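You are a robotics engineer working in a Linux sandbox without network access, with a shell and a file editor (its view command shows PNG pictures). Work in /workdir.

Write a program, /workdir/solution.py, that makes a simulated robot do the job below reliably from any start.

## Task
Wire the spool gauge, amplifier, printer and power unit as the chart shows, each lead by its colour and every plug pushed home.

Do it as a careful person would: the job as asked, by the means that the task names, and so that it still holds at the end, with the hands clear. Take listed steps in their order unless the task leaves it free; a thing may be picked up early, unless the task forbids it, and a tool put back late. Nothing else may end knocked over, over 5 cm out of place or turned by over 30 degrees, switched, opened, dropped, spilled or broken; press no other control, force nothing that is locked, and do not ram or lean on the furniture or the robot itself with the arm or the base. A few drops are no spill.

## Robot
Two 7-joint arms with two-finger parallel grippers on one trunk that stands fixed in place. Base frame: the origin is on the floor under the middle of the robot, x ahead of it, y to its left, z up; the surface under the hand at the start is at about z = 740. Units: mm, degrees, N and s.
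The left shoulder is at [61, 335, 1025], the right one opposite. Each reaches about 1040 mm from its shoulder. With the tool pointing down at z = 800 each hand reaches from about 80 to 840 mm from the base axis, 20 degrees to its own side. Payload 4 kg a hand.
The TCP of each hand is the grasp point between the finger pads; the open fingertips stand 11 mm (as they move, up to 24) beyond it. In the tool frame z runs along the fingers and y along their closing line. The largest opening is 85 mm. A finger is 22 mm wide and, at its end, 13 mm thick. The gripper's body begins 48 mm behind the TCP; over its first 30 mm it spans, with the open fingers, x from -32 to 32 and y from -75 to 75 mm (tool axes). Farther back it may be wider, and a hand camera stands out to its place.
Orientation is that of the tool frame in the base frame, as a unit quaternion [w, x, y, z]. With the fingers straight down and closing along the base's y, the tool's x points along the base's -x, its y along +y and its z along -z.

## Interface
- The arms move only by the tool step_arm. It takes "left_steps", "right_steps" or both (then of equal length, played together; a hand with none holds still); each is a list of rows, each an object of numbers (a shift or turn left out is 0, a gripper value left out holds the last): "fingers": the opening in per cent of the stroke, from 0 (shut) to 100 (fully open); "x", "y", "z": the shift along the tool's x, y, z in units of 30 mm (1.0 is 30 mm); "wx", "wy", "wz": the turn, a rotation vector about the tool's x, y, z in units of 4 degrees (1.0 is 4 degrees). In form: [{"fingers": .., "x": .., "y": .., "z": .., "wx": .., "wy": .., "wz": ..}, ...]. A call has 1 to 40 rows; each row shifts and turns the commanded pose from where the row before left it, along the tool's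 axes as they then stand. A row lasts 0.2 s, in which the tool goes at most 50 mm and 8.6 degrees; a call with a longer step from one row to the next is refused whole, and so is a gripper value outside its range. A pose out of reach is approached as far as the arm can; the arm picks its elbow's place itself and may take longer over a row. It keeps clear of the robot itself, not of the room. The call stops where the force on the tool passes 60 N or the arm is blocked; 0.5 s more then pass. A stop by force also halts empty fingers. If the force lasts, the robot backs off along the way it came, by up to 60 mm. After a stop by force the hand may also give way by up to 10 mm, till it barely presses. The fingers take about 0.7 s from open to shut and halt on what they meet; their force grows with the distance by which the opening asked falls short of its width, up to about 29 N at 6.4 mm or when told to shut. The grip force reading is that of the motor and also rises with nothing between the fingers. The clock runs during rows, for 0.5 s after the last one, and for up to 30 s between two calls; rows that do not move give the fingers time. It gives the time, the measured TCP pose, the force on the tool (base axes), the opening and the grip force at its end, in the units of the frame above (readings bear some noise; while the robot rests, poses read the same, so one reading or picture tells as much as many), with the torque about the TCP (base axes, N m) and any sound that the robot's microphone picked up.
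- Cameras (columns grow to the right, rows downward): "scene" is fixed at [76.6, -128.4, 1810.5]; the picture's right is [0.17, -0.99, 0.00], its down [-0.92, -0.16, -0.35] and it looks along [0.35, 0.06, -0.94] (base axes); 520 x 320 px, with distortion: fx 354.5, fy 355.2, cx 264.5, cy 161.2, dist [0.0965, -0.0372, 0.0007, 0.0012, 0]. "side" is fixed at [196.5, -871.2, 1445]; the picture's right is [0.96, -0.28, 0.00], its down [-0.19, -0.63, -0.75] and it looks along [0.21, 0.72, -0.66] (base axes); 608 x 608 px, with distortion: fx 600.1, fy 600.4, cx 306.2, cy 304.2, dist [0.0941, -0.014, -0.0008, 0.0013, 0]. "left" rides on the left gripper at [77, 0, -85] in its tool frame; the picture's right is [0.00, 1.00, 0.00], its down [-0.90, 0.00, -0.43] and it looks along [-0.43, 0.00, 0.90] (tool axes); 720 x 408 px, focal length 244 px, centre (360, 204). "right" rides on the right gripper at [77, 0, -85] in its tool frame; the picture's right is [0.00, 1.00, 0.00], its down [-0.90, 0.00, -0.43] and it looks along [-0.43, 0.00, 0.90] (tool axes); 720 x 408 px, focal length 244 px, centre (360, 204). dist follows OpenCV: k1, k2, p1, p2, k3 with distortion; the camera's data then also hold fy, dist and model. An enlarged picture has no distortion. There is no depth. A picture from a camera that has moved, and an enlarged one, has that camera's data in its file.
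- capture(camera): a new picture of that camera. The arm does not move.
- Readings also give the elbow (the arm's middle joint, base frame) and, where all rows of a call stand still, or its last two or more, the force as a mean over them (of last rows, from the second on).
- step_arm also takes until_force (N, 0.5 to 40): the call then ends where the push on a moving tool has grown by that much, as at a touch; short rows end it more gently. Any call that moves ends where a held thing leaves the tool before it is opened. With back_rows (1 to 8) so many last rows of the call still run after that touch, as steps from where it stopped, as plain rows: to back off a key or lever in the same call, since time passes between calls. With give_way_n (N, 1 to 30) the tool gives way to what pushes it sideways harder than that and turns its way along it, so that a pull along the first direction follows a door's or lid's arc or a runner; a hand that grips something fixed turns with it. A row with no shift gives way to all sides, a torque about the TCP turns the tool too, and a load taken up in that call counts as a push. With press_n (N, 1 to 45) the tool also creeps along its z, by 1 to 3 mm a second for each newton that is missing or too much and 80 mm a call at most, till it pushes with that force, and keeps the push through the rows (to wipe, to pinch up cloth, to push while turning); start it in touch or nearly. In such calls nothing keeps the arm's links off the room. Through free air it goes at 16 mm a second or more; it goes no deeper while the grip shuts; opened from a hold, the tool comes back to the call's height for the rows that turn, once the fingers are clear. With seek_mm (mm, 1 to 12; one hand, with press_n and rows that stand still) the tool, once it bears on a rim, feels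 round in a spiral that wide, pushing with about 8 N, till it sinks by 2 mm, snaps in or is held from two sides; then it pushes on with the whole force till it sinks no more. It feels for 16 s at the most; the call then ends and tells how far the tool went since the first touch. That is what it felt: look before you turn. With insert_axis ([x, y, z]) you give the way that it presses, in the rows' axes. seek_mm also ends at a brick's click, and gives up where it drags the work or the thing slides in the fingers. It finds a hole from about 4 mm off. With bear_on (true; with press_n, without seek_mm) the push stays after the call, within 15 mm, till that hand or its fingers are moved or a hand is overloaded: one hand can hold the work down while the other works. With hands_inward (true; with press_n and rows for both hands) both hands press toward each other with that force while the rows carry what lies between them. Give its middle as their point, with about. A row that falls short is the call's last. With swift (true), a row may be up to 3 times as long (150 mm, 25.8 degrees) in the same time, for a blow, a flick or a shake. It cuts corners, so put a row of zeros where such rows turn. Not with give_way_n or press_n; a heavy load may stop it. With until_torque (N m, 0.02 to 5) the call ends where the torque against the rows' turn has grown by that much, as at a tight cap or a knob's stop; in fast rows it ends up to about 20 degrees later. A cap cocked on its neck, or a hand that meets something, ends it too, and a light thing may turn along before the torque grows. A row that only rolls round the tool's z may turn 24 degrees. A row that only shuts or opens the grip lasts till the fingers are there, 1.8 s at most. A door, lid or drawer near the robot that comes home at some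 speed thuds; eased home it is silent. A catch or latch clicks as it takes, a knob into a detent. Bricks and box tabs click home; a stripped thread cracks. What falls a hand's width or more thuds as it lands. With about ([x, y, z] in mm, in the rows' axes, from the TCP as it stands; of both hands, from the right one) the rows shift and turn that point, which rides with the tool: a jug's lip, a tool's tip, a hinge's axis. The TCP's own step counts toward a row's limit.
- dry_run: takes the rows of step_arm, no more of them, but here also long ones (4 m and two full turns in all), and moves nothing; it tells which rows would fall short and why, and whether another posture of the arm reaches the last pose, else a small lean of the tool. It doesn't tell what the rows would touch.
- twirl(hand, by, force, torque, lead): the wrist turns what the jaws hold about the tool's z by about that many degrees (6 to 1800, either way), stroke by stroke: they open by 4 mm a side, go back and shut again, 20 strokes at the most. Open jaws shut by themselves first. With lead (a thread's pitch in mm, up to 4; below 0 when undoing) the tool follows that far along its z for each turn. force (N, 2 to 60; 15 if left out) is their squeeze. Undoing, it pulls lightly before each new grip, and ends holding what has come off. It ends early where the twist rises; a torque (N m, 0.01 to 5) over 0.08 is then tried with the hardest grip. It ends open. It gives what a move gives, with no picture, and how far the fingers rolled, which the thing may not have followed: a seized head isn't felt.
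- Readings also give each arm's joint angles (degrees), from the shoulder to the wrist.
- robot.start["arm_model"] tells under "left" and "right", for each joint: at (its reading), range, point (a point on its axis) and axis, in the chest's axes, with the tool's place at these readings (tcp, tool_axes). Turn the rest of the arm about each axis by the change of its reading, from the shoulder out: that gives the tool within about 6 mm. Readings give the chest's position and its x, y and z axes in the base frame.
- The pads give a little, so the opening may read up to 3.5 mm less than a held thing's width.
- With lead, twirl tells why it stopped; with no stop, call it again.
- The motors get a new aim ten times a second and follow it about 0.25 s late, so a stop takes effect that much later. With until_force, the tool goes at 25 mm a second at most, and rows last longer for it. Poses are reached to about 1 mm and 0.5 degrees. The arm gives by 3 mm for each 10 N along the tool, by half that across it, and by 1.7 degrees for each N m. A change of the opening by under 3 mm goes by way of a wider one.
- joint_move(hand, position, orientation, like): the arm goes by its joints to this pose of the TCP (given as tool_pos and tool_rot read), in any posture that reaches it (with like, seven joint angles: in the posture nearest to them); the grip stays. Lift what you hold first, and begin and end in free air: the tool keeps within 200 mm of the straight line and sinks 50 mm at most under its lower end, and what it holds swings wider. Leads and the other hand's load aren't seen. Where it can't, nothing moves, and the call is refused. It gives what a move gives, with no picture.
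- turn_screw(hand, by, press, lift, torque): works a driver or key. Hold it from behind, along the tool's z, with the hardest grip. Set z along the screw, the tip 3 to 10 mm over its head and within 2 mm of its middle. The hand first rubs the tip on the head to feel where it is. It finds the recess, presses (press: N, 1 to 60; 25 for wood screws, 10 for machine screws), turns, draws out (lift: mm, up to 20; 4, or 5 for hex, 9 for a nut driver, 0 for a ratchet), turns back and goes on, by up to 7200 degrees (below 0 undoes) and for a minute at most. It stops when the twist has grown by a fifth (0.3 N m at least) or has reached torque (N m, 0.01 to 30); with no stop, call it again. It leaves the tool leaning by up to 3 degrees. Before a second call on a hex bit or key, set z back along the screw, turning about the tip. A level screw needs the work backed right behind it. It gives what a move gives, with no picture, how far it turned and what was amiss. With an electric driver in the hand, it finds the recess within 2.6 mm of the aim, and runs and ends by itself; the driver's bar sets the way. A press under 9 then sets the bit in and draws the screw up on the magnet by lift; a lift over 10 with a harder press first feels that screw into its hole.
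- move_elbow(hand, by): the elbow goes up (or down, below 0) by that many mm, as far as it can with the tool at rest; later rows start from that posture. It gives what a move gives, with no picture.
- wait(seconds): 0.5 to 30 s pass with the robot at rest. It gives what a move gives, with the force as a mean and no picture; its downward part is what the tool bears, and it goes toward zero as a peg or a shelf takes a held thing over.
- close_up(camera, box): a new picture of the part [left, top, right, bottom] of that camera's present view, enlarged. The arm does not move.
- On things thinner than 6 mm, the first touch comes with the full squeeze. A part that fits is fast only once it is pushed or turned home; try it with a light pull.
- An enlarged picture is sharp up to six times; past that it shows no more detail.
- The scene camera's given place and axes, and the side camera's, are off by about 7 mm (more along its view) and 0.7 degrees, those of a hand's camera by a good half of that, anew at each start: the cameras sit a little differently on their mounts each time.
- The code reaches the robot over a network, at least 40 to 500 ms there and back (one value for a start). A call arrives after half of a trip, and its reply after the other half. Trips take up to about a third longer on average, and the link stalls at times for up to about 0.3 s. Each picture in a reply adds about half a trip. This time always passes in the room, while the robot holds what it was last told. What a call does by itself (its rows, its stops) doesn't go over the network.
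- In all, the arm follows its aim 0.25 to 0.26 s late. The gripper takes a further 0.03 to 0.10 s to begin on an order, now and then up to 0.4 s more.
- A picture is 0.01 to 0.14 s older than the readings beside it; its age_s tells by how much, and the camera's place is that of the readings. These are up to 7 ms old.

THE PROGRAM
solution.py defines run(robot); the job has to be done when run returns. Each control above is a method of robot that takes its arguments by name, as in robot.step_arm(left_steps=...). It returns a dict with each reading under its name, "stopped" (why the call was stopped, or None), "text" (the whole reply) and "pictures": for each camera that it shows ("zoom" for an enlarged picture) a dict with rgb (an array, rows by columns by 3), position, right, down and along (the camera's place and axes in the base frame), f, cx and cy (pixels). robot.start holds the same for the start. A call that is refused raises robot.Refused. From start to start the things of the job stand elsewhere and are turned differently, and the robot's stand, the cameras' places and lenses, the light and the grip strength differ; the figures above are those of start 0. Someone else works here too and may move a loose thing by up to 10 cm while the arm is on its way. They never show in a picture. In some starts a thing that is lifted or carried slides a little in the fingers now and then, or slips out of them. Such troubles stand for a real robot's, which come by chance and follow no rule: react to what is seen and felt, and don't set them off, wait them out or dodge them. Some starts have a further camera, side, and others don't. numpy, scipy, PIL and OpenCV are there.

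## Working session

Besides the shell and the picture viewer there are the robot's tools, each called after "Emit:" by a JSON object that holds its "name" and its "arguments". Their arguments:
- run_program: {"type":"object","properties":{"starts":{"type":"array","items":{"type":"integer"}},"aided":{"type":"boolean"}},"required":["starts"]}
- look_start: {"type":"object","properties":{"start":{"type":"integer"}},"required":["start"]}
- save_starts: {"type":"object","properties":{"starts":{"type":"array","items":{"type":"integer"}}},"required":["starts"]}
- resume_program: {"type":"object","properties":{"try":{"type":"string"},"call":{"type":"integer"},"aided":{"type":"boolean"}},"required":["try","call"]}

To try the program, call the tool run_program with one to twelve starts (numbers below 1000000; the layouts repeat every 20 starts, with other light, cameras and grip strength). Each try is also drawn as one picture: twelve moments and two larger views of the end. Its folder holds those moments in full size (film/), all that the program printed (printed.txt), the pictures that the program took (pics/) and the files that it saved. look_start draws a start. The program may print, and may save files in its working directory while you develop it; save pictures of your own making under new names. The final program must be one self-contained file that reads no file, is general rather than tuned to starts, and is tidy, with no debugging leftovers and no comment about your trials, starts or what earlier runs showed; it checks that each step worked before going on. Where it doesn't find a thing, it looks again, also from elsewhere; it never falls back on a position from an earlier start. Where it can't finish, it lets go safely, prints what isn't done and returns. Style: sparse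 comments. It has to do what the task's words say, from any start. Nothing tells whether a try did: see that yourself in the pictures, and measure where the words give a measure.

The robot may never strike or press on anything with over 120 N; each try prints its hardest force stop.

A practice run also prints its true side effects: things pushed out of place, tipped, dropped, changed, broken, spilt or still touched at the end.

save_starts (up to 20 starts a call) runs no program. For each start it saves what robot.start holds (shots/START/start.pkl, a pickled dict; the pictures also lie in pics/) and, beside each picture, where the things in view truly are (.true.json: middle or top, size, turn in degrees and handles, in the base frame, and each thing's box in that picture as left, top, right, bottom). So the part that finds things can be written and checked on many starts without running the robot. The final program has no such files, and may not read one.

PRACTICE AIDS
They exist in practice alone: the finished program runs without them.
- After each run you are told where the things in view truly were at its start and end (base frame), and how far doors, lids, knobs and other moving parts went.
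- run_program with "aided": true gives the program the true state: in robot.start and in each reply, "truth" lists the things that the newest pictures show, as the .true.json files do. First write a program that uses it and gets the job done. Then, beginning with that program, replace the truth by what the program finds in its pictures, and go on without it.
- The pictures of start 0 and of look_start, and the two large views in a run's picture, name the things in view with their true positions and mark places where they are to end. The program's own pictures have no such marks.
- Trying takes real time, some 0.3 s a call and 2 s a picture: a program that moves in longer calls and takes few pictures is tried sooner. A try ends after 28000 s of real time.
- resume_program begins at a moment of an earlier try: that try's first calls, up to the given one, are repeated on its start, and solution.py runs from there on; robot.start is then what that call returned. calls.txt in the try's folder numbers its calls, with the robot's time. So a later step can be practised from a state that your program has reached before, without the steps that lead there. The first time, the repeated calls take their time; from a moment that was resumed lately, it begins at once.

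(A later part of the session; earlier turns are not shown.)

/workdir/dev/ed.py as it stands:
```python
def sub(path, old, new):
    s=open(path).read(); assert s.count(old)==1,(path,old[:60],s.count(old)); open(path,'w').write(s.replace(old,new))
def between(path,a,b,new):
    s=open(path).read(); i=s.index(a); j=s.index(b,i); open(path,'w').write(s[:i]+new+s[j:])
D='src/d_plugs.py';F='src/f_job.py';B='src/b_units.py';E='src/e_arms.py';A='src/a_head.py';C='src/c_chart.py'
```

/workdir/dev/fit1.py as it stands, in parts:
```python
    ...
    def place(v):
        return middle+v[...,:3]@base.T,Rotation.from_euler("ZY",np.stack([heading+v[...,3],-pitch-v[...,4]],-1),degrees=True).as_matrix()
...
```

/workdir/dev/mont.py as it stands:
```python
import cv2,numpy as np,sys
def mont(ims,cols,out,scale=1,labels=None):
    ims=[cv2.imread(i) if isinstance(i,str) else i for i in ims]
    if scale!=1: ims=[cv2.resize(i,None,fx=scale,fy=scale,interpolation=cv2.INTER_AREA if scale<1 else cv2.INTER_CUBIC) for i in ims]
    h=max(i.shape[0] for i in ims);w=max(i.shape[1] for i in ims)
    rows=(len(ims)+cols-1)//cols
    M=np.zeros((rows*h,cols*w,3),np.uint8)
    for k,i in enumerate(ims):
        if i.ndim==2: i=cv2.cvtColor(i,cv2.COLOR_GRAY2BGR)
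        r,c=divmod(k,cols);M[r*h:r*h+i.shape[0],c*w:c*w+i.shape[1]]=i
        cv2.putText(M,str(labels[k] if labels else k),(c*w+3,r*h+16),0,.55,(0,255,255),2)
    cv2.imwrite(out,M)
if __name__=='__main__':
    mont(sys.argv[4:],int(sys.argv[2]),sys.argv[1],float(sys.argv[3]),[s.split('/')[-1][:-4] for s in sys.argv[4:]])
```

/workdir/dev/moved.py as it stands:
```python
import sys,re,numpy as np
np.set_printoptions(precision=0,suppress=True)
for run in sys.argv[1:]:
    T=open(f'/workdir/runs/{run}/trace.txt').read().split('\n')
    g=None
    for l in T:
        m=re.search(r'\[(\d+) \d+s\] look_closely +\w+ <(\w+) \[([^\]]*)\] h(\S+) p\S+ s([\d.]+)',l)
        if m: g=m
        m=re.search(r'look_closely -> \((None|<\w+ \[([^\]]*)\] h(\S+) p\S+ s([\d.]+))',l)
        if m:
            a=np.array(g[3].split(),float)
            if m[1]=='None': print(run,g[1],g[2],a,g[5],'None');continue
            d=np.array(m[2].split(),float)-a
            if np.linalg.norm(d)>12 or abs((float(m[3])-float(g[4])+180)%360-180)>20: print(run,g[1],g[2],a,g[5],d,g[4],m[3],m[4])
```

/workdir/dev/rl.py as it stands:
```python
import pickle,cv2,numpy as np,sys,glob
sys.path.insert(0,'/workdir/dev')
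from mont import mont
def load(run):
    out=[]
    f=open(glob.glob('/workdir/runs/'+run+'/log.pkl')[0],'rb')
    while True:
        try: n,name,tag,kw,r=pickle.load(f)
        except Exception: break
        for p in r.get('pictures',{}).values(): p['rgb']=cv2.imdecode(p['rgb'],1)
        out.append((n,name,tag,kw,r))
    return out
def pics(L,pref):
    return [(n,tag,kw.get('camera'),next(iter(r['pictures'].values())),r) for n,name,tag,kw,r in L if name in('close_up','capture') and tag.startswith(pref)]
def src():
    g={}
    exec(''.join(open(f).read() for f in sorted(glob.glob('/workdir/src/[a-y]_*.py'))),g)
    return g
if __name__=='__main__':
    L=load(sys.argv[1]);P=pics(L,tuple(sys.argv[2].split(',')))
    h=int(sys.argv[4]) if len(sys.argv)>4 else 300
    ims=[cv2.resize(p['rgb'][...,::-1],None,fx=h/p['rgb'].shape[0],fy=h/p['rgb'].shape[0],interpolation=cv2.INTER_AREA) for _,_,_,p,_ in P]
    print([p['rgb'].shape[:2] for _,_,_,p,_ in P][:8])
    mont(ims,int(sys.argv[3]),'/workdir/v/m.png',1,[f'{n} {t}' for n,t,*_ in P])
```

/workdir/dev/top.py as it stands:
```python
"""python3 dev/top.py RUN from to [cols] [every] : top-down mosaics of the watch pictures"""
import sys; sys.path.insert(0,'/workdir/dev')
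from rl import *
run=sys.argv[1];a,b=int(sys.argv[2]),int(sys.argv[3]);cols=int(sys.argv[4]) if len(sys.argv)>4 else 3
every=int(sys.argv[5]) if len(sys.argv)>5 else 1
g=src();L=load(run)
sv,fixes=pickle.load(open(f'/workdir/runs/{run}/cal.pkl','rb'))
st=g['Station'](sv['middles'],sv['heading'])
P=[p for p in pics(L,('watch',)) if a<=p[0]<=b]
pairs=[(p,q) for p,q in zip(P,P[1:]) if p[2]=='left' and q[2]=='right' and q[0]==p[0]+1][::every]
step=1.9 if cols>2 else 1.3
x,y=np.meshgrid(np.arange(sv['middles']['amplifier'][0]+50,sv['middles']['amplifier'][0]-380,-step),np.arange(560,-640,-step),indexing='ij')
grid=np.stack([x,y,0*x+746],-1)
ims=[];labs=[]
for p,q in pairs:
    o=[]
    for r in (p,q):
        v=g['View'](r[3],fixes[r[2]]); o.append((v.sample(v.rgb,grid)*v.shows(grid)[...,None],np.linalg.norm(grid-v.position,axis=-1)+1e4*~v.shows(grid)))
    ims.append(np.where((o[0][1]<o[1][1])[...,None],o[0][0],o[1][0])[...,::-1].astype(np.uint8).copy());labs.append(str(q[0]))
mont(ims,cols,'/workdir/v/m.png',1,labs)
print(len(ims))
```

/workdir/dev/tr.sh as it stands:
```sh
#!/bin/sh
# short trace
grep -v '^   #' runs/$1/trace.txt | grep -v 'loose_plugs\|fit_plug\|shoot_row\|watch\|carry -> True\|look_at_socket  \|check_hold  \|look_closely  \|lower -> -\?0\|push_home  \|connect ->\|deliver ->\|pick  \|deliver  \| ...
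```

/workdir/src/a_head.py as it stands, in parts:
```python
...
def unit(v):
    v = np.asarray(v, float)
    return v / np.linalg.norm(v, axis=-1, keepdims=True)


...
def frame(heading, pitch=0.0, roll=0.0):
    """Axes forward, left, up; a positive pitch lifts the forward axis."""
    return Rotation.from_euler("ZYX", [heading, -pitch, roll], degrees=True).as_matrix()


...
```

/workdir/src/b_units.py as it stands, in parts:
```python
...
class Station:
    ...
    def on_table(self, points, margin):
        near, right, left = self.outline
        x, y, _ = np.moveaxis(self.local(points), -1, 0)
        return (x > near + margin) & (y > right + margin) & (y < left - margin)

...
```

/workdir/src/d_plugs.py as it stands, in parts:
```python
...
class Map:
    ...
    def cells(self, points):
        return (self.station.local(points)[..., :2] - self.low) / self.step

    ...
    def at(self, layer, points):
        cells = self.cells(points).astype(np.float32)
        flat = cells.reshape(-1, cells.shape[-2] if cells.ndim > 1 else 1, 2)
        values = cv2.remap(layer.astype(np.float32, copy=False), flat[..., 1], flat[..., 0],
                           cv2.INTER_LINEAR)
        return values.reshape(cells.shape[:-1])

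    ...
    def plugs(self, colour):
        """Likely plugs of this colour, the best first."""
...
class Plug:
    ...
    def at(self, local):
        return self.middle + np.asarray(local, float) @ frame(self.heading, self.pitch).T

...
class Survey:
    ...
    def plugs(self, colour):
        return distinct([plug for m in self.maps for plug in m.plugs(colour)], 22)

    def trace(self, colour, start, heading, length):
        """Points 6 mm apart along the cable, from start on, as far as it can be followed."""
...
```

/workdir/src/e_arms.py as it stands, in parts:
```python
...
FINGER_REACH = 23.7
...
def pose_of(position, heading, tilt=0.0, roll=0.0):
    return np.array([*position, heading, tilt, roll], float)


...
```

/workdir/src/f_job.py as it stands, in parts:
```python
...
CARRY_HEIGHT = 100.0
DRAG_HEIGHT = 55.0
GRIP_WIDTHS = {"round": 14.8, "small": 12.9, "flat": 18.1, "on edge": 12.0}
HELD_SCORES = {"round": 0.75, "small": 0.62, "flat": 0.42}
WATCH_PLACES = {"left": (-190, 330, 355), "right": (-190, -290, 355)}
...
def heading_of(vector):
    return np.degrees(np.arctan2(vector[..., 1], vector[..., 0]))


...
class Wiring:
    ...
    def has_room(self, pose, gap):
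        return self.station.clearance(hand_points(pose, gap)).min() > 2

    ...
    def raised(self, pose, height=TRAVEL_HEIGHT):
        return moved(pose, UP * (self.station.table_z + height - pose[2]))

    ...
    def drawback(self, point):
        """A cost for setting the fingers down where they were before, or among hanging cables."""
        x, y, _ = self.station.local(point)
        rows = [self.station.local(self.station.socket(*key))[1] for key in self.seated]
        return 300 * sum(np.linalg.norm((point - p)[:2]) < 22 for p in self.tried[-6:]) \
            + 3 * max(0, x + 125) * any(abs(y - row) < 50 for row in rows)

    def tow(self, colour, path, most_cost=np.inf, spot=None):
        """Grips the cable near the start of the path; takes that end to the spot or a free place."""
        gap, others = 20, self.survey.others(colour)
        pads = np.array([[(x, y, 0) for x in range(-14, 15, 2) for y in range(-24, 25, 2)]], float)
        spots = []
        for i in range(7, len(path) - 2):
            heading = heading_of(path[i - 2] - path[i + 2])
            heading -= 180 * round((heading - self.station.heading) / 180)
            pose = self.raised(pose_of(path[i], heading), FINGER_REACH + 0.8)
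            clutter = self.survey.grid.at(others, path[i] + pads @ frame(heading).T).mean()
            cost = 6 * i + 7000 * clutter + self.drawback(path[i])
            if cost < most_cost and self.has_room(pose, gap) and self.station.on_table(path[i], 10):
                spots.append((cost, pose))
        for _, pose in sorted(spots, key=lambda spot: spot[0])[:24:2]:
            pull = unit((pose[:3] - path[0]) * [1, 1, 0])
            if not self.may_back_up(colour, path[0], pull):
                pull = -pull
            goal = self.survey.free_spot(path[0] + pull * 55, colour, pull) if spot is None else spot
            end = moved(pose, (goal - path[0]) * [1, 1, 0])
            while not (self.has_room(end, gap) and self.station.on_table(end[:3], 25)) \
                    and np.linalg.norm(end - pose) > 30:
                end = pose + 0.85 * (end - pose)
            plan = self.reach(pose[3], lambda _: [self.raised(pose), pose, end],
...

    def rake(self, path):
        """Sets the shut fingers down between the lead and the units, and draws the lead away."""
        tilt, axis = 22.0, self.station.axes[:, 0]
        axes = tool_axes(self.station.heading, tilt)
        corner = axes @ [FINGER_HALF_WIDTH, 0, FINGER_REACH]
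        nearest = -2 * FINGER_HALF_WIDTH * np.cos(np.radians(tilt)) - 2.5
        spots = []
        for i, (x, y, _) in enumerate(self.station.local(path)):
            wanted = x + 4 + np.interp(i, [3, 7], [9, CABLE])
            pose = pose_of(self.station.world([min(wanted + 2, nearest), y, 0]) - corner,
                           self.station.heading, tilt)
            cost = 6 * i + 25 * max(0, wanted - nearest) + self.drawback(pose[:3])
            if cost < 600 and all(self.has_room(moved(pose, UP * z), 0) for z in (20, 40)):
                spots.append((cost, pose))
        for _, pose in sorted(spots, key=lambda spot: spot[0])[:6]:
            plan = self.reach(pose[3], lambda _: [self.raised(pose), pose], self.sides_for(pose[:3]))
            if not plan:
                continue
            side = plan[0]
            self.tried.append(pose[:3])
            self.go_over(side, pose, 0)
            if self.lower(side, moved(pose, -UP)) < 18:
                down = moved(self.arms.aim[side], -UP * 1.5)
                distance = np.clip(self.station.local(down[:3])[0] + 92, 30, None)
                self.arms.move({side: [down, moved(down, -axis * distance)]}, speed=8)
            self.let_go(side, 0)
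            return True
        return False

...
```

```bash
cd /workdir && dev/tr.sh 011_start74 | grep 'connect\|draw_out <\|tow\|rake\|fetch\|pick -> None\|finger_lift -> None\|set_aside' | grep -v '> True' | cut -c1-100; python3 dev/top.py 011_start74 40 450 4 1
```

```text
. [43 80s] draw_out <red [519.2 251.9 747.6] h95 s1.05>
. [57 102s] draw_out <white [ 539.3 -628.4 746.1] h-90 s1.05>
. [71 125s] draw_out <black [ 463.1 -592.3 746.7] h-105 s0.89>
. [85 147s] connect <red [ 548. -357.9 747.6] h-90 s1.05> (amplifier 2)
. [103 178s] connect <black [ 556.1 -303.4 746.7] h-100 s0.84> (amplifier 12 V)
.. finger_lift -> None
... [109 190s] tow black array(74, 3)
. [120 208s] connect <black [ 560. -239.7 746.7] h50 s0.88> (amplifier 12 V)
.. finger_lift -> None
... [123 213s] tow black array(74, 3)
. [135 234s] connect <black [ 536.1 -306.6 746.7] h65 s0.93> (amplifier 12 V)
.. finger_lift -> None
... [138 238s] tow black array(74, 3)
. [149 256s] connect <black [ 561.2 -256.7 746.7] h50 s0.93> (amplifier 12 V)
.. finger_lift -> None
... [152 261s] tow black array(74, 3)
. [163 279s] connect <white [ 517.7 -295.1 746.1] h65 s1.04> (amplifier DATA)
.. pick -> None
. [174 295s] connect <white [ 517.7 -295.1 746.1] h65 s1.04> (amplifier DATA)
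... [174 295s] tow white array(17, 3)
. [185 315s] connect <white [ 531.3 -243.9 746.1] h70 s1.05> (amplifier DATA)
.. pick -> None
. [196 332s] connect <white [ 531.3 -243.9 746.1] h70 s1.05> (amplifier DATA)
... [196 332s] tow white array(13, 3)
. [207 352s] draw_out <green [488.3 59.5 747.6] h75 s1.05>
. [220 374s] connect <green [ 403.3 -223.6 747.6] h-105 s0.97> (amplifier 1)
. [239 406s] connect <yellow [ 541.4 -165.2 747.6] h170 s1.03> (amplifier 4)
.. [245 417s] set_aside <r hold [-4.2 0. 22.8] lt8.2> <yellow [ 541.1 -155.5 747.6] h-167 p0.7 s0.83
. [253 431s] connect <yellow [ 525.1 -214.6 747.6] h-120 s1.05> (amplifier 4)
. [271 462s] draw_out <blue [474.1 -49.3 747.6] h165 s1.05>
. [285 490s] connect <blue [ 442.5 -241. 747.6] h-100 s1.03> (amplifier 3)
. [303 520s] connect <black [ 471.6 -746.3 746.7] h-75 s1.04> (power unit 12 V)
. [321 549s] connect <black [ 486.7 -296.1 746.7] h60 s0.82> (amplifier 12 V)
. [339 577s] connect <white [ 512.5 -630.1 746.1] h-80 s1.04> (printer DATA)
. [357 609s] connect <white [ 439.2 -118. 746.1] h75 s1.05> (amplifier DATA)
. [375 639s] connect <blue [447.2 267.8 747.6] h95 s0.97> (gauge D)
. [393 668s] connect <green [496.3 345.2 747.6] h75 s1.04> (gauge C)
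. [412 697s] connect <yellow [507.3 178.2 747.6] h60 s1.01> (gauge B)
. [430 723s] connect <red [539.9 243.1 747.6] h70 s1.04> (gauge A)
26
```

View /workdir/v/m.png

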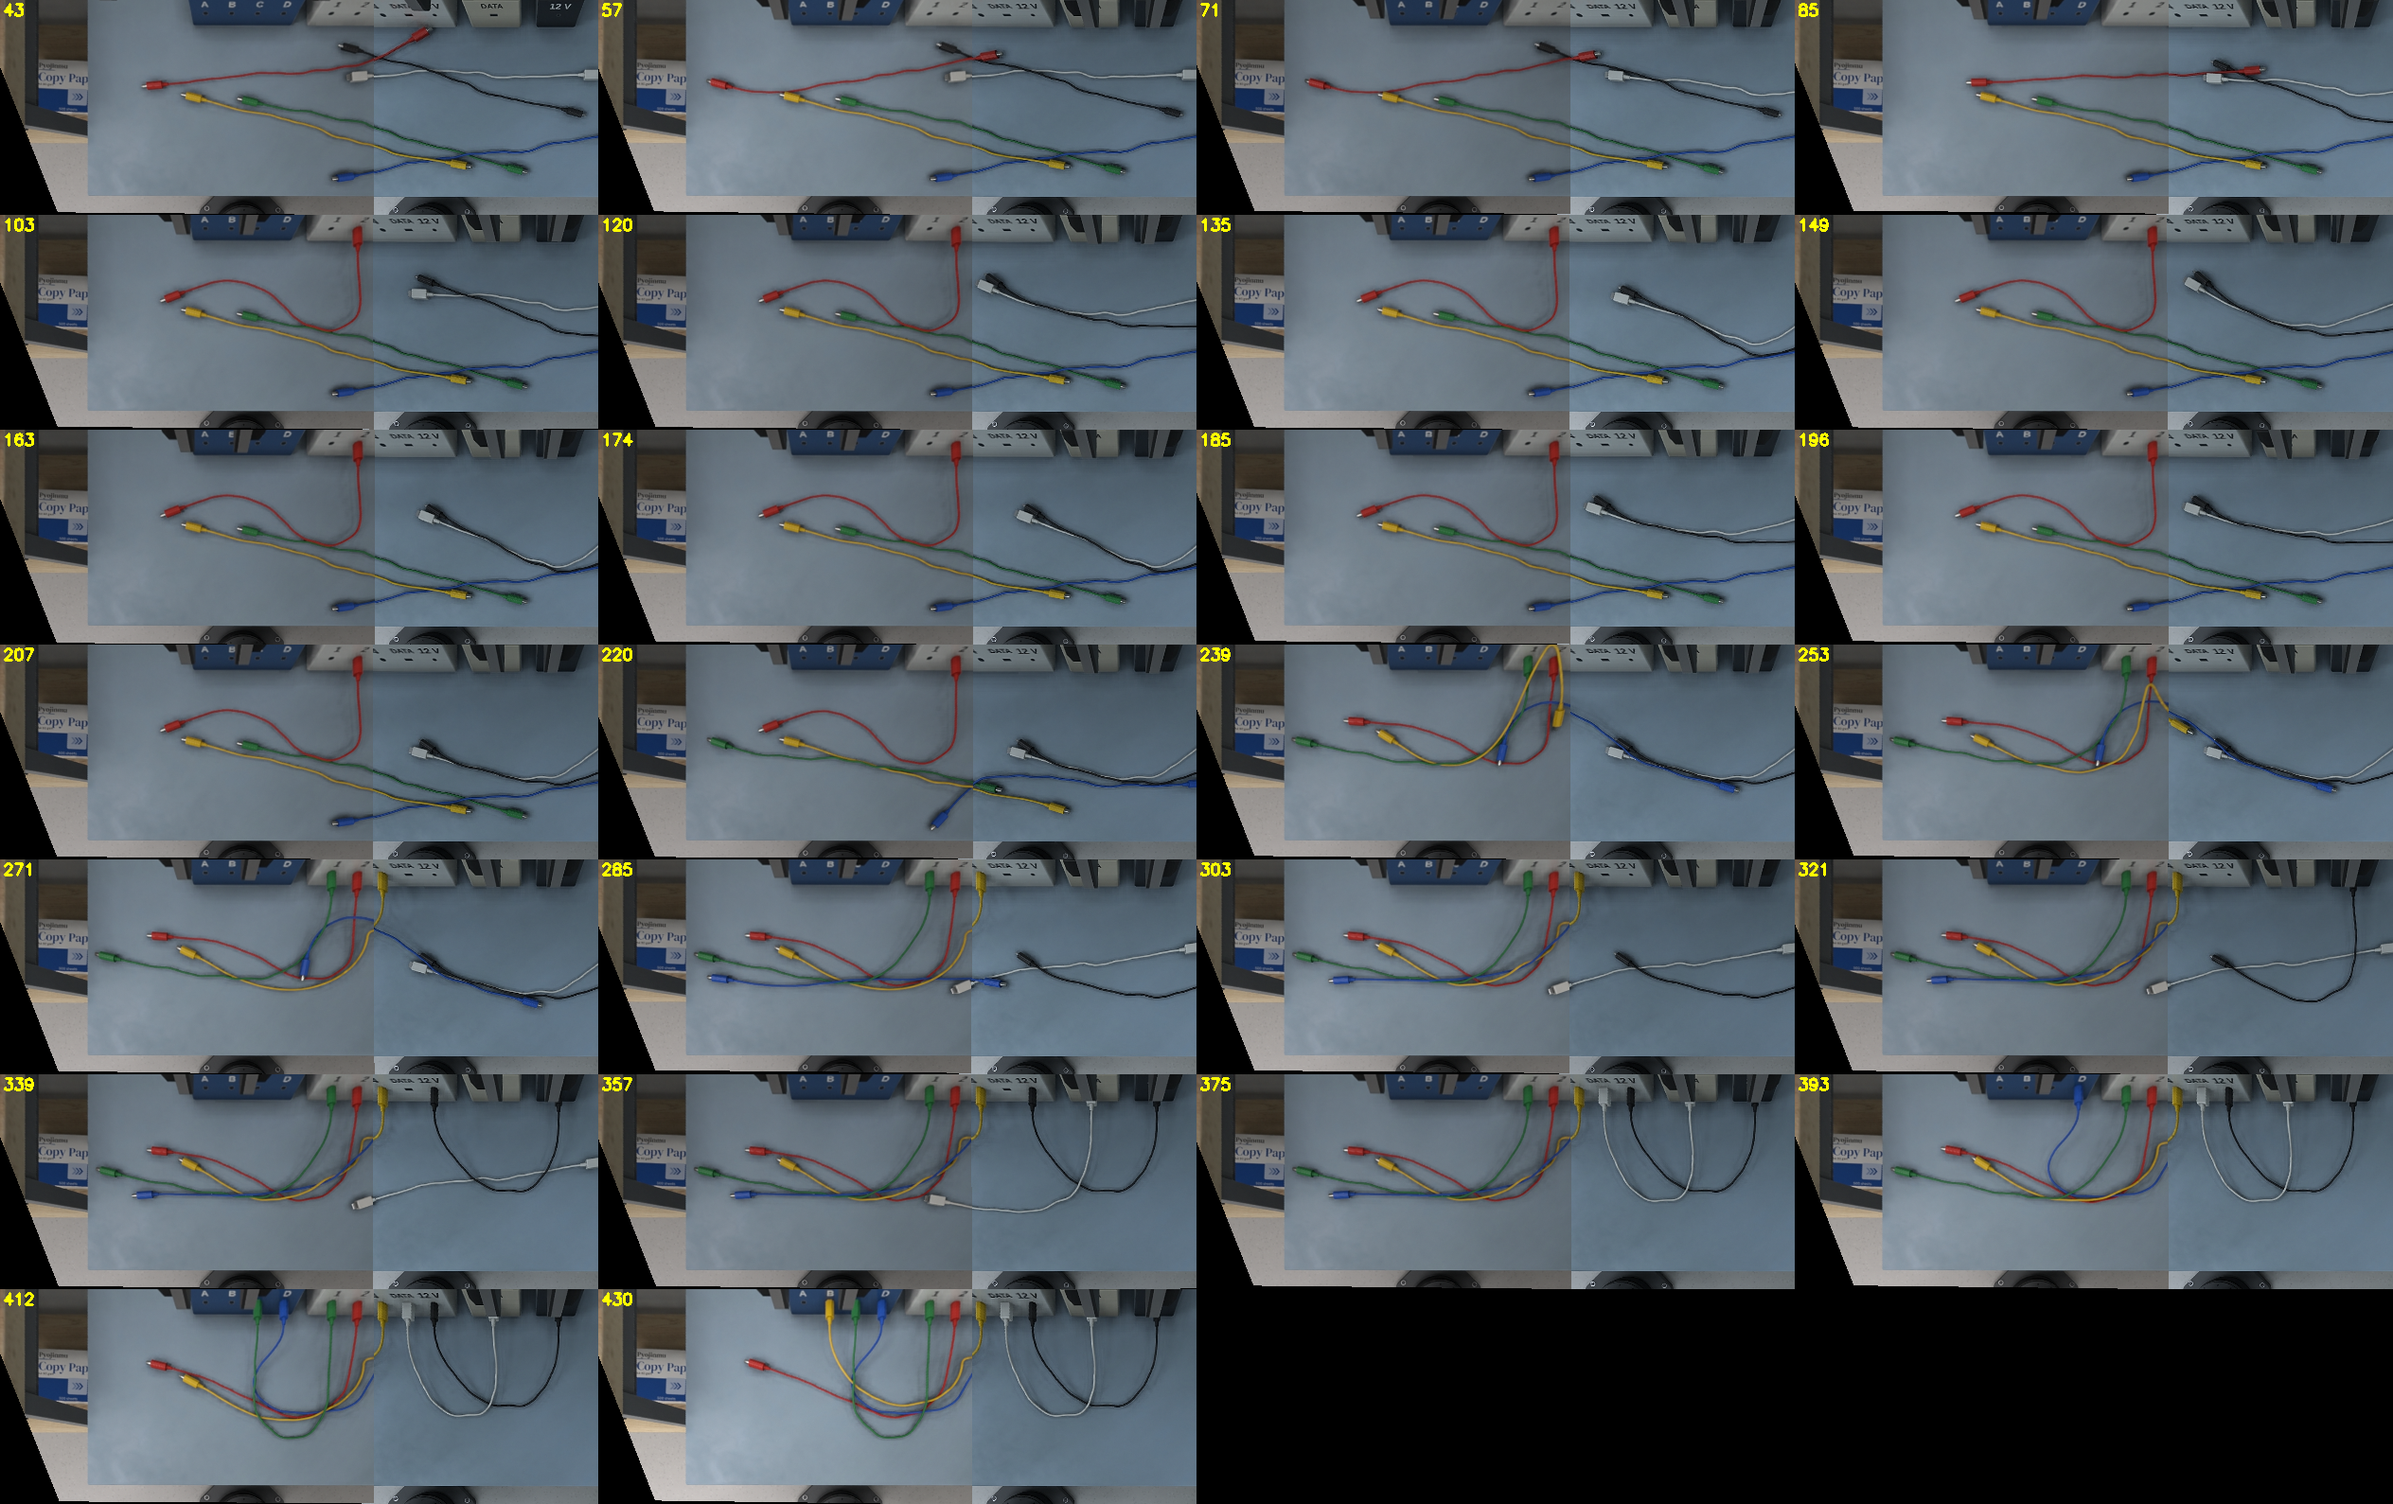

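```bash
cd /workdir && cat > dev/tows.py <<'EOF'
import sys,re,glob
for pat in sys.argv[1:]:
  for f in sorted(glob.glob(f'/workdir/runs/{pat}_*/trace.txt')):
    T=open(f).read().split('\n');run=f.split('/')[-2];out=[]
    for i,l in enumerate(T):
        m=re.search(r'\[(\d+) \d+s\] tow +(\w+)',l)
        if m: j=i;a=m
        if 'tow -> True' in l:
            ws=[float(k[1]) for x in T[j+1:i] for k in [re.search(r' w([\d.]+) ',x)] if k]
            lo=[k[1] for x in T[j+1:i] for k in [re.search(r'lower -> (\S+)',x)] if k]
            out.append(f'{a[1]}:{a[2][:3]} low{lo[0]} w{min(ws)}')
    if out: print(run,' | '.join(out))
EOF
python3 dev/tows.py 011 010; grep -A14 '\[109 190s\] tow\|\[123 213s\] tow' runs/011_start74/trace.txt | cut -c1-100
```

```text
011_start60 287:bla low0.0 w2.1 | 374:bla low-0.2 w2.2 | 397:bla low0.4 w1.6 | 419:bla low10.4 w20.1
011_start61 128:gre low-0.6 w3.1
011_start65 55:bla low-0.4 w3.8 | 105:gre low-0.4 w3.2 | 137:gre low0.5 w3.5
011_start68 40:bla low10.2 w19.5
011_start70 94:red low1.2 w3.1 | 140:gre low-0.5 w2.7
011_start71 87:red low1.9 w1.7
011_start74 109:bla low0.3 w3.2 | 123:bla low-0.1 w2.8 | 138:bla low0.1 w3.1 | 152:bla low0.7 w2.8 | 174:whi low-0.0 w3.1 | 196:whi low0.4 w3.3
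010_start40 137:bla low0.1 w2.9 | 177:bla low1.0 w3.3 | 397:gre low5.3 w19.6 | 410:gre low5.4 w19.5 | 423:gre low4.8 w19.6 | 490:whi low5.1 w20.0 | 503:whi low11.4 w20.0 | 530:whi low1.6 w2.7 | 837:bla low1.7 w1.8
010_start41 134:gre low0.8 w1.6
010_start43 325:gre low0.8 w3.3 | 479:bla low2.0 w2.5
010_start44 83:gre low0.9 w2.7
010_start45 69:gre low-0.2 w3.7 | 98:bla low0.2 w3.5 | 126:bla low9.2 w20.2 | 329:gre low1.3 w4.3
010_start46 69:gre low0.8 w3.0
010_start51 89:red low0.8 w2.8
010_start54 90:red low1.0 w2.8 | 134:red low-0.6 w3.0 | 166:bla low0.1 w3.7 | 250:gre low1.7 w3.1 | 297:blu low1.8 w2.8 | 365:yel low15.3 w20.0 | 387:yel low-0.1 w2.5 | 401:yel low0.5 w3.1 | 452:blu low14.0 w19.4
... [109 190s] tow  black array(74, 3)
....   may_back_up -> False
   # 110 dry_run every row is in reach
   # 111 step_arm 192.9 l [399.7, 520.6, 1094.7] F[0.0, 0.1, -0.4] w20.3 q[-79, 39, -96, 84, -140, -
   # 112 step_arm 194.5 r [529.0, -377.0, 789.4] F[-0.1, -0.3, 0.5] w20.1 q[-44, 68, -75, 99, -109, 
   # 113 step_arm 196.7 r [529.8, -377.6, 764.9] F[1.0, 0.7, 0.0] w20.1 q[-43, 71, -73, 99, -107, -7
....   lower -> 0.3
   # 114 step_arm 197.6 r [529.9, -377.6, 765.2] F[-0.7, 0.2, 1.3] w3.2 q[-43, 70, -73, 99, -107, -7
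   # 115 step_arm 201.9 r [513.9, -309.6, 769.5] F[-0.3, 0.0, -1.0] w3.2 q[-36, 69, -73, 102, -107, 
   # 116 step_arm 202.9 r [513.6, -309.5, 769.3] F[-0.5, -0.2, -0.3] w20.0 q[-36, 69, -73, 103, -107
   # 117 step_arm 204.6 r [514.6, -309.8, 880.6] F[-0.2, -0.8, -0.3] w20.0 q[-38, 60, -82, 97, -119,
...   tow -> True
.   connect -> False
. [117 205s] watch  (0 0 0)
   # 118 step_arm 208.0 l [449.3, 124.6, 1095.0] F[0.1, 0.0, -0.3] w20.3 q[-12, 33, -73, 75, -147, -
--
... [123 213s] tow  black array(74, 3)
....   may_back_up -> True
   # 124 dry_run every row is in reach
   # 125 step_arm 217.1 l [399.9, 520.5, 1095.3] F[-0.2, 0.0, 0.2] w19.8 q[-78, 39, -96, 84, -140, -
   # 126 step_arm 218.6 r [507.0, -332.9, 789.5] F[0.4, -0.5, -0.3] w20.0 q[-40, 66, -74, 104, -110,
   # 127 step_arm 220.8 r [507.5, -332.4, 764.5] F[0.5, -0.1, 0.2] w20.0 q[-39, 68, -71, 104, -108, 
....   lower -> -0.1
   # 128 step_arm 221.9 r [507.5, -332.4, 764.8] F[0.0, 0.1, 0.1] w2.8 q[-39, 67, -71, 104, -108, -6
   # 129 step_arm 226.5 r [491.1, -409.8, 768.1] F[-0.2, 0.5, 0.1] w2.8 q[-50, 67, -72, 106, -107, -
   # 130 step_arm 227.5 r [491.1, -410.1, 768.2] F[0.0, -0.4, -0.1] w20.3 q[-50, 67, -72, 106, -107,
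   # 131 step_arm 229.2 r [490.7, -410.8, 879.5] F[0.3, 1.1, -0.1] w20.3 q[-53, 58, -81, 100, -120, 
...   tow -> True
.   connect -> False
. [131 229s] watch  (0 0 0)
   # 132 step_arm 232.6 l [450.6, 125.5, 1096.7] F[0.5, 0.3, 0.5] w19.8 q[-12, 33, -73, 74, -148, -9
```

```bash
cd /workdir && cat > dev/towcost.py <<'EOF'
import sys; sys.path.insert(0,'/workdir/dev')
from rl import *
g=src();np.set_printoptions(precision=0,suppress=True,linewidth=200)
ims=[]
for a in sys.argv[1:]:
    run,n,c,y=a.split(':')
    L=load(run);sv,fixes=pickle.load(open(f'/workdir/runs/{run}/cal.pkl','rb'))
    st=g['Station'](sv['middles'],sv['heading'])
    P=[p for p in pics(L,('watch',)) if p[0]>=int(n)-1][:2]
    mk=lambda:[g['Map'](g['View'](p[3],fixes[p[2]]),st,(-400,-700),(0,700),1.25) for p in P]
    st.outline=g['table_outline'](mk());S=g['Survey'](mk())
    plug=min(S.plugs(c),key=lambda p:abs(p.middle[1]-float(y)))
    if plug.heading<0: plug.heading+=180
    path=S.trace(c,plug.at([-24,0,0]),plug.heading+180,420)
    path=np.concatenate([plug.at([[-x,0,0] for x in (0,6,12,18)]),path])
    others=S.others(c)
    pads=np.array([[(x,y,0) for x in range(-14,15,2) for y in range(-24,25,2)]],float)
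    print(st.outline,np.array([7000*S.grid.at(others,path[i]+pads@g['frame'](g['heading_of'](path[i-2]-path[i+2])).T).mean() for i in range(7,len(path)-2,2)]))
    im=np.dstack([S.layers[c],others,others])*255
    for p in S.grid.cells(path): cv2.circle(im,(int(p[1]),int(p[0])),1,(0,0,255),-1)
    ims.append(im[::-1,::-1][:, 500:].astype(np.uint8).copy())
mont(ims,3,'/workdir/v/m.png',1,sys.argv[1:])
EOF
python3 dev/towcost.py 011_start74:103:black:-303 011_start74:120:black:-240 011_start74:135:black:-306
```

```text
(np.float64(-345.0), np.float64(-600.0), np.float64(591.25)) [450. 330. 179.  76. 168. 335. 411. 429. 455. 439. 370. 199.  32.   4.   4.   7.  21.  22.  10.  18.  15.  13.  17.  19.  27.  19.   7. 156. 409. 597. 348. 104.  12.]
(np.float64(-345.0), np.float64(-598.75), np.float64(590.0)) [595. 494. 402. 279. 126.  30.  18.  14.   1.  12. 111. 243. 346. 371. 382. 428. 425. 398. 399. 375. 305. 160.  24.   6.   8.  17.  32.  16.   8.   0.   2.   6.   6.]
(np.float64(-345.0), np.float64(-600.0), np.float64(590.0)) [ 413.  361.  325.  309.  258.  170.   74.   21.   13.   35.  166.  277.  349.  361.  379.  394.  402.  412.  716. 1030.  965.  936.  801.  762.  731.  708.  686.  906. 1610. 2175. 1732.  816.   31.]
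```

View /workdir/v/m.png

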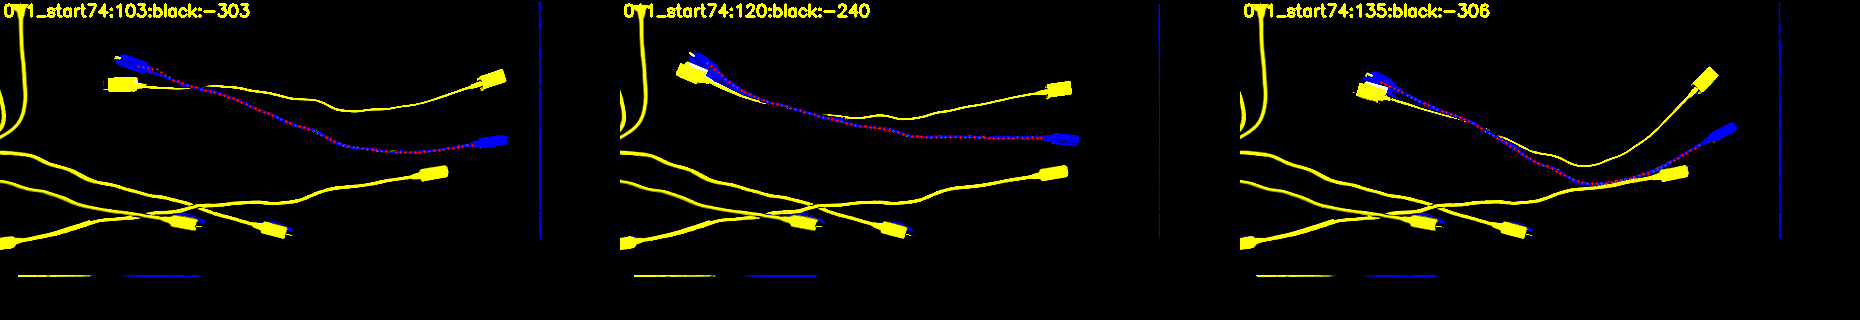

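```bash
cd /workdir && cat > /tmp/e2.py <<'EOF'
exec(open('dev/ed.py').read())
between(F,'    def tow(self, colour, path, most_cost','            pull = unit(',
'''    def cable_grips(self, colour, path, most_cost):
        """Poses for gripping the cable along this path, the best first."""
        others = self.survey.others(colour)
        pads = np.array([[(x, y, 0) for x in range(-14, 15, 2) for y in range(-24, 25, 2)]], float)
        poses, clutter = {}, np.zeros(len(path))
        for i in range(7, len(path) - 2):
            heading = heading_of(path[i - 2] - path[i + 2])
            heading -= 180 * round((heading - self.station.heading) / 180)
            poses[i] = self.raised(pose_of(path[i], heading), FINGER_REACH + 0.8)
            clutter[i] = 7000 * self.survey.grid.at(others, path[i] + pads @ frame(heading).T).mean()
        costs = {i: 6 * i + clutter[i] + self.drawback(path[i]) for i, pose in poses.items()
                 if self.has_room(pose, CABLE_GAP) and self.station.on_table(path[i], 10)}
        # A cable that passes under this one shows only before and after the crossing.
        order = sorted(costs, key=lambda i: costs[i] + clutter[max(i - 9, 0):i + 10].max())
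        return [poses[i] for i in order if costs[i] < most_cost]

    def tow(self, colour, path, most_cost=np.inf, spot=None):
        """Grips the cable, and takes the start of the path to the spot or to a free place."""
        for pose in self.cable_grips(colour, path, most_cost)[:24:2]:
''')
s=open(F).read();i=s.index('    def tow(');j=s.index('    def rake(')
s=s[:i]+s[i:j].replace(', gap)',', CABLE_GAP)')+s[j:]
s=s.replace("DRAG_HEIGHT = 55.0\n","DRAG_HEIGHT = 55.0\nCABLE_GAP = 20.0\n")
open(F,'w').write(s)
EOF
python3 /tmp/e2.py; sed -n '/def tow/,/def rake/p' src/f_job.py; grep -n -B12 -A3 'push_home -> False' runs/011_start75/trace.txt | cut -c1-260
```

```text
    def tow(self, colour, path, most_cost=np.inf, spot=None):
        """Grips the cable, and takes the start of the path to the spot or to a free place."""
        for pose in self.cable_grips(colour, path, most_cost)[:24:2]:
            pull = unit((pose[:3] - path[0]) * [1, 1, 0])
            if not self.may_back_up(colour, path[0], pull):
                pull = -pull
            goal = self.survey.free_spot(path[0] + pull * 55, colour, pull) if spot is None else spot
            end = moved(pose, (goal - path[0]) * [1, 1, 0])
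            while not (self.has_room(end, CABLE_GAP) and self.station.on_table(end[:3], 25)) \
                    and np.linalg.norm(end - pose) > 30:
                end = pose + 0.85 * (end - pose)
            plan = self.reach(pose[3], lambda _: [self.raised(pose), pose, end],
                              self.sides_for(pose[:3]))
            if not plan:
                continue
            side = plan[0]
            self.tried.append(pose[:3])
            self.go_over(side, pose, CABLE_GAP)
            if self.lower(side, pose) < 2.5 and 1 < self.arms.grip(side, 0) < 9:
                start = moved(pose, UP * 20 + (end - pose)[:3] / 5)
                path = [start, moved(end, UP * 20), moved(end, UP * 4)]
                guard = {"until_force": 7} if self.seated else {}
                self.arms.move({side: path}, speed=20, **guard)
            self.let_go(side, CABLE_GAP)
            return True
        return False

    def rake(self, path):
287-.. [114 245s] deliver  <r hold [-3.8  0.  21.8] lt8.0> (amplifier 2)
288-   # 115 step_arm 249.7 r [492.9, -33.0, 838.9] F[0.0, 0.4, -0.2] w15.0 q[5, 52, -57, 93, -122, -61, -81] 
289-...   carry -> True
290-... [115 250s] check_hold  <r hold [-3.8  0.  21.8] lt8.0>
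291-   # 116 close_up right check_hold red
292-....   fit_plug -> <red [502.  -32.4 816.4] h-1 p4.8 s0.99> <red [499.7 -33.1 817.8] h-0 p-0.1 s0.00>
293-...   check_hold -> <r hold [-5.9  0.  23.5] lt3.1>
294-   # 117 step_arm 252.6 r [549.9, -31.7, 803.5] F[-0.5, 0.0, 0.0] w15.0 q[5, 61, -56, 79, -124, -65, -69] 
295-   # 118 step_arm 254.2 r [552.9, -33.5, 804.3] F[0.2, 0.8, -0.2] w15.0 q[5, 61, -56, 78, -124, -66, -68] 
296-... [118 254s] push_home  <r hold [-5.9  0.  23.5] lt3.1> 4
297-   # 119 step_arm 261.1 r [568.6, -32.2, 807.3] F[-0.7, -1.3, 0.0] w15.0 q[7, 66, -57, 64, -129, -77, -58] ['the right tool went since the first touch: [5.6, 0.7, 3.0]', 'stopped in row 3 (right hand): it sank and bears again, or is held from two sides; th
298-   # 120 step_arm 278.4 r [568.1, -32.3, 807.4] F[-7.7, -3.7, 6.9] w15.0 q[7, 65, -55, 64, -131, -76, -57] ['the right tool went since the first touch: [-0.7, -0.1, 0.0]']
299:...   push_home -> False
300-   # 121 step_arm 281.3 r [495.6, -35.1, 835.0] F[-0.5, 0.2, -0.3] w15.0 q[5, 54, -56, 88, -128, -63, -73] 
301-... [121 281s] check_hold  <r hold [-5.9  0.  23.5] lt3.1>
302-   # 122 close_up right check_hold red
```

```bash
cd /workdir && sed -n 303,316p runs/011_start75/trace.txt | cut -c1-260; python3 dev/moved.py 011 2>&1 | tail -20; grep -h -B2 'check_hold -> ' runs/011_*/trace.txt | grep fit_plug | awk '{print}' | sed 's/.*fit_plug -> //' | python3 -c "
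import sys,re
for l in sys.stdin:
    m=re.findall(r'<(\w+) \[([^\]]*)\] h(\S+) p(\S+) s([\d.]+)',l)
    a,b=m
    pa,pb=[[float(x) for x in k[1].split()] for k in m]
    d=[round(x-y,1) for x,y in zip(pa,pb)];dp=float(a[3])-float(b[3])
    if abs(dp)>2.5 or max(map(abs,d))>2: print(a[0],d,round(dp,1),a[4])
"; python3 - <<'EOF'
import sys; sys.path.insert(0,'/workdir/dev')
from rl import *
L=load('011_start75');P=[p for p in pics(L,('check_hold',)) if p[0] in(116,122) or 'red' in p[1]]
mont([p[3]['rgb'][...,::-1].copy() for p in P],3,'/workdir/v/m.png',1,[str(p[0]) for p in P])
for n,name,tag,kw,r in L:
    if n in(116,122): print(n,[t for t in r.get('truth',[]) if 'red plug' in str(t)])
EOF
```

```text
....   fit_plug -> <red [501.8 -34.5 811.8] h-0 p-3.1 s0.98> <red [502.7 -35.2 811.8] h-0 p-0.2 s0.00>
...   check_hold -> <r hold [-5.9  0.  23.5] lt3.1>
   # 123 step_arm 284.2 r [549.4, -30.4, 806.0] F[0.0, -0.2, -0.1] w15.0 q[6, 60, -53, 78, -126, -64, -68] 
   # 124 step_arm 285.9 r [553.5, -33.3, 802.3] F[0.0, -0.4, -0.7] w15.0 q[5, 60, -53, 78, -126, -64, -67] 
... [124 286s] push_home  <r hold [-5.9  0.  23.5] lt3.1> 7
   # 125 step_arm 289.9 r [569.7, -32.5, 805.1] F[-0.3, -1.2, -0.6] w15.0 q[7, 63, -54, 69, -130, -71, -60] ['the right tool went since the first touch: [7.9, 0.3, 1.6]', 'heard: snap', 'stopped in row 3 (right hand): it sank and bears again, or is held from t
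...   push_home -> True
   # 126 step_arm 291.7 r [569.7, -32.5, 805.1] F[-0.1, -0.9, -0.3] w23.6 q[7, 63, -54, 69, -130, -71, -60] 
   # 127 step_arm 293.6 r [569.9, -31.2, 881.5] F[0.6, -0.9, -0.2] w23.6 q[7, 58, -56, 64, -134, -79, -57] 
... [127 294s] look_at_socket  right red (amplifier 2)
   # 128 step_arm 295.5 r [560.1, -33.8, 880.6] F[0.2, 0.9, -0.7] w23.6 q[6, 52, -55, 78, -128, -68, -66] 
   # 129 close_up right look_at_socket red
....   fit_plug -> <red [574.2 -31.6 780.6] h-0 p0.1 s1.24> <red [574.8 -33.  780.5] h-0 p0.0 s0.00>
...   look_at_socket -> <red [574.2 -31.6 780.6] h-0 p0.1 s1.24>
Traceback (most recent call last):
  File "/workdir/dev/moved.py", line 4, in <module>
    T=open(f'/workdir/runs/{run}/trace.txt').read().split('\n')
      ~~~~^^^^^^^^^^^^^^^^^^^^^^^^^^^^^^^^^^
FileNotFoundError: [Errno 2] No such file or directory: '/workdir/runs/011/trace.txt'
black [-2.7, 0.3, 0.4] -0.1 0.84
blue [-0.8, -0.2, -0.6] -5.4 0.95
blue [-2.5, 0.4, -0.6] 0.7 1.04
white [2.5, 1.2, 2.5] 5.6 0.48
green [1.8, -0.4, -0.6] 2.6 1.10
white [0.7, 0.7, -0.9] 4.2 0.53
green [2.8, -0.4, 0.0] 1.2 1.09
black [-2.1, -0.3, 0.3] -0.9 0.88
blue [2.9, 0.2, -0.6] -2.4 0.99
white [2.4, 0.3, -1.1] 0.2 0.59
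white [2.3, 0.0, 0.2] 0.5 0.56
blue [1.5, -0.2, 1.1] -5.6 1.03
white [2.2, 0.1, -0.7] 0.9 0.61
black [-0.2, 0.2, 1.4] -3.4 0.85
yellow [-2.1, -0.1, 0.9] 0.0 1.02
red [-1.7, -0.7, 2.8] 1.3 0.98
black [-3.1, 0.9, 1.0] -1.5 0.88
blue [-0.4, -0.1, -0.1] 4.8 0.99
red [-0.2, -0.2, 0.8] 4.7 1.08
red [-2.1, 0.4, 1.4] 0.4 1.07
white [7.2, 0.8, 4.1] 5.5 0.47
green [2.1, 0.6, -0.9] 0.5 1.03
blue [3.1, 0.6, -1.9] 1.4 0.96
blue [1.6, -0.6, -1.3] 2.6 1.06
green [-0.4, -0.3, 0.3] 4.8 1.08
red [-0.5, -0.6, 0.4] 4.1 1.07
red [-2.4, -0.4, 2.1] 0.7 0.98
green [-3.7, -0.5, 2.6] -0.6 1.00
yellow [-2.4, -0.5, 1.7] 0.4 1.03
blue [-1.7, -0.7, -0.8] -3.6 0.98
black [-3.0, -0.6, 1.3] 1.2 0.87
yellow [3.7, 0.2, 2.3] -6.8 1.01
black [-2.4, 0.4, 1.6] -2.7 0.88
blue [1.5, -0.3, -0.8] 2.7 1.07
red [0.4, -0.2, 0.7] 4.5 1.06
red [2.3, 0.7, -1.4] 4.9 0.99
red [-0.9, 0.7, 0.0] -2.9 0.98
black [-2.8, 0.8, 0.9] -0.7 0.86
green [1.7, 0.7, -1.1] 2.7 1.02
blue [1.2, -0.5, -1.0] 2.6 1.05
116 [{'name': 'red plug', 'centre': [487.0, 414.0, 747.0], 'size': [16.0, 16.0, 53.0], 'yaw': -5.0, 'tilt': 90, 'foot_top_z': [737.0, 758.0]}, {'name': 'red plug', 'centre': [500.0, -33.0, 818.0], 'size': [16.0, 16.0, 53.0], 'yaw': -91.0, 'tilt': 90, 'foot_top_z': [807.0, 828.0]}]
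122 [{'name': 'red plug', 'centre': [487.0, 414.0, 747.0], 'size': [16.0, 16.0, 53.0], 'yaw': -6.0, 'tilt': 90, 'foot_top_z': [737.0, 758.0]}, {'name': 'red plug', 'centre': [501.0, -35.0, 813.0], 'size': [16.0, 16.0, 53.0], 'yaw': -92.0, 'tilt': 85, 'foot_top_z': [800.0, 825.0]}]
```

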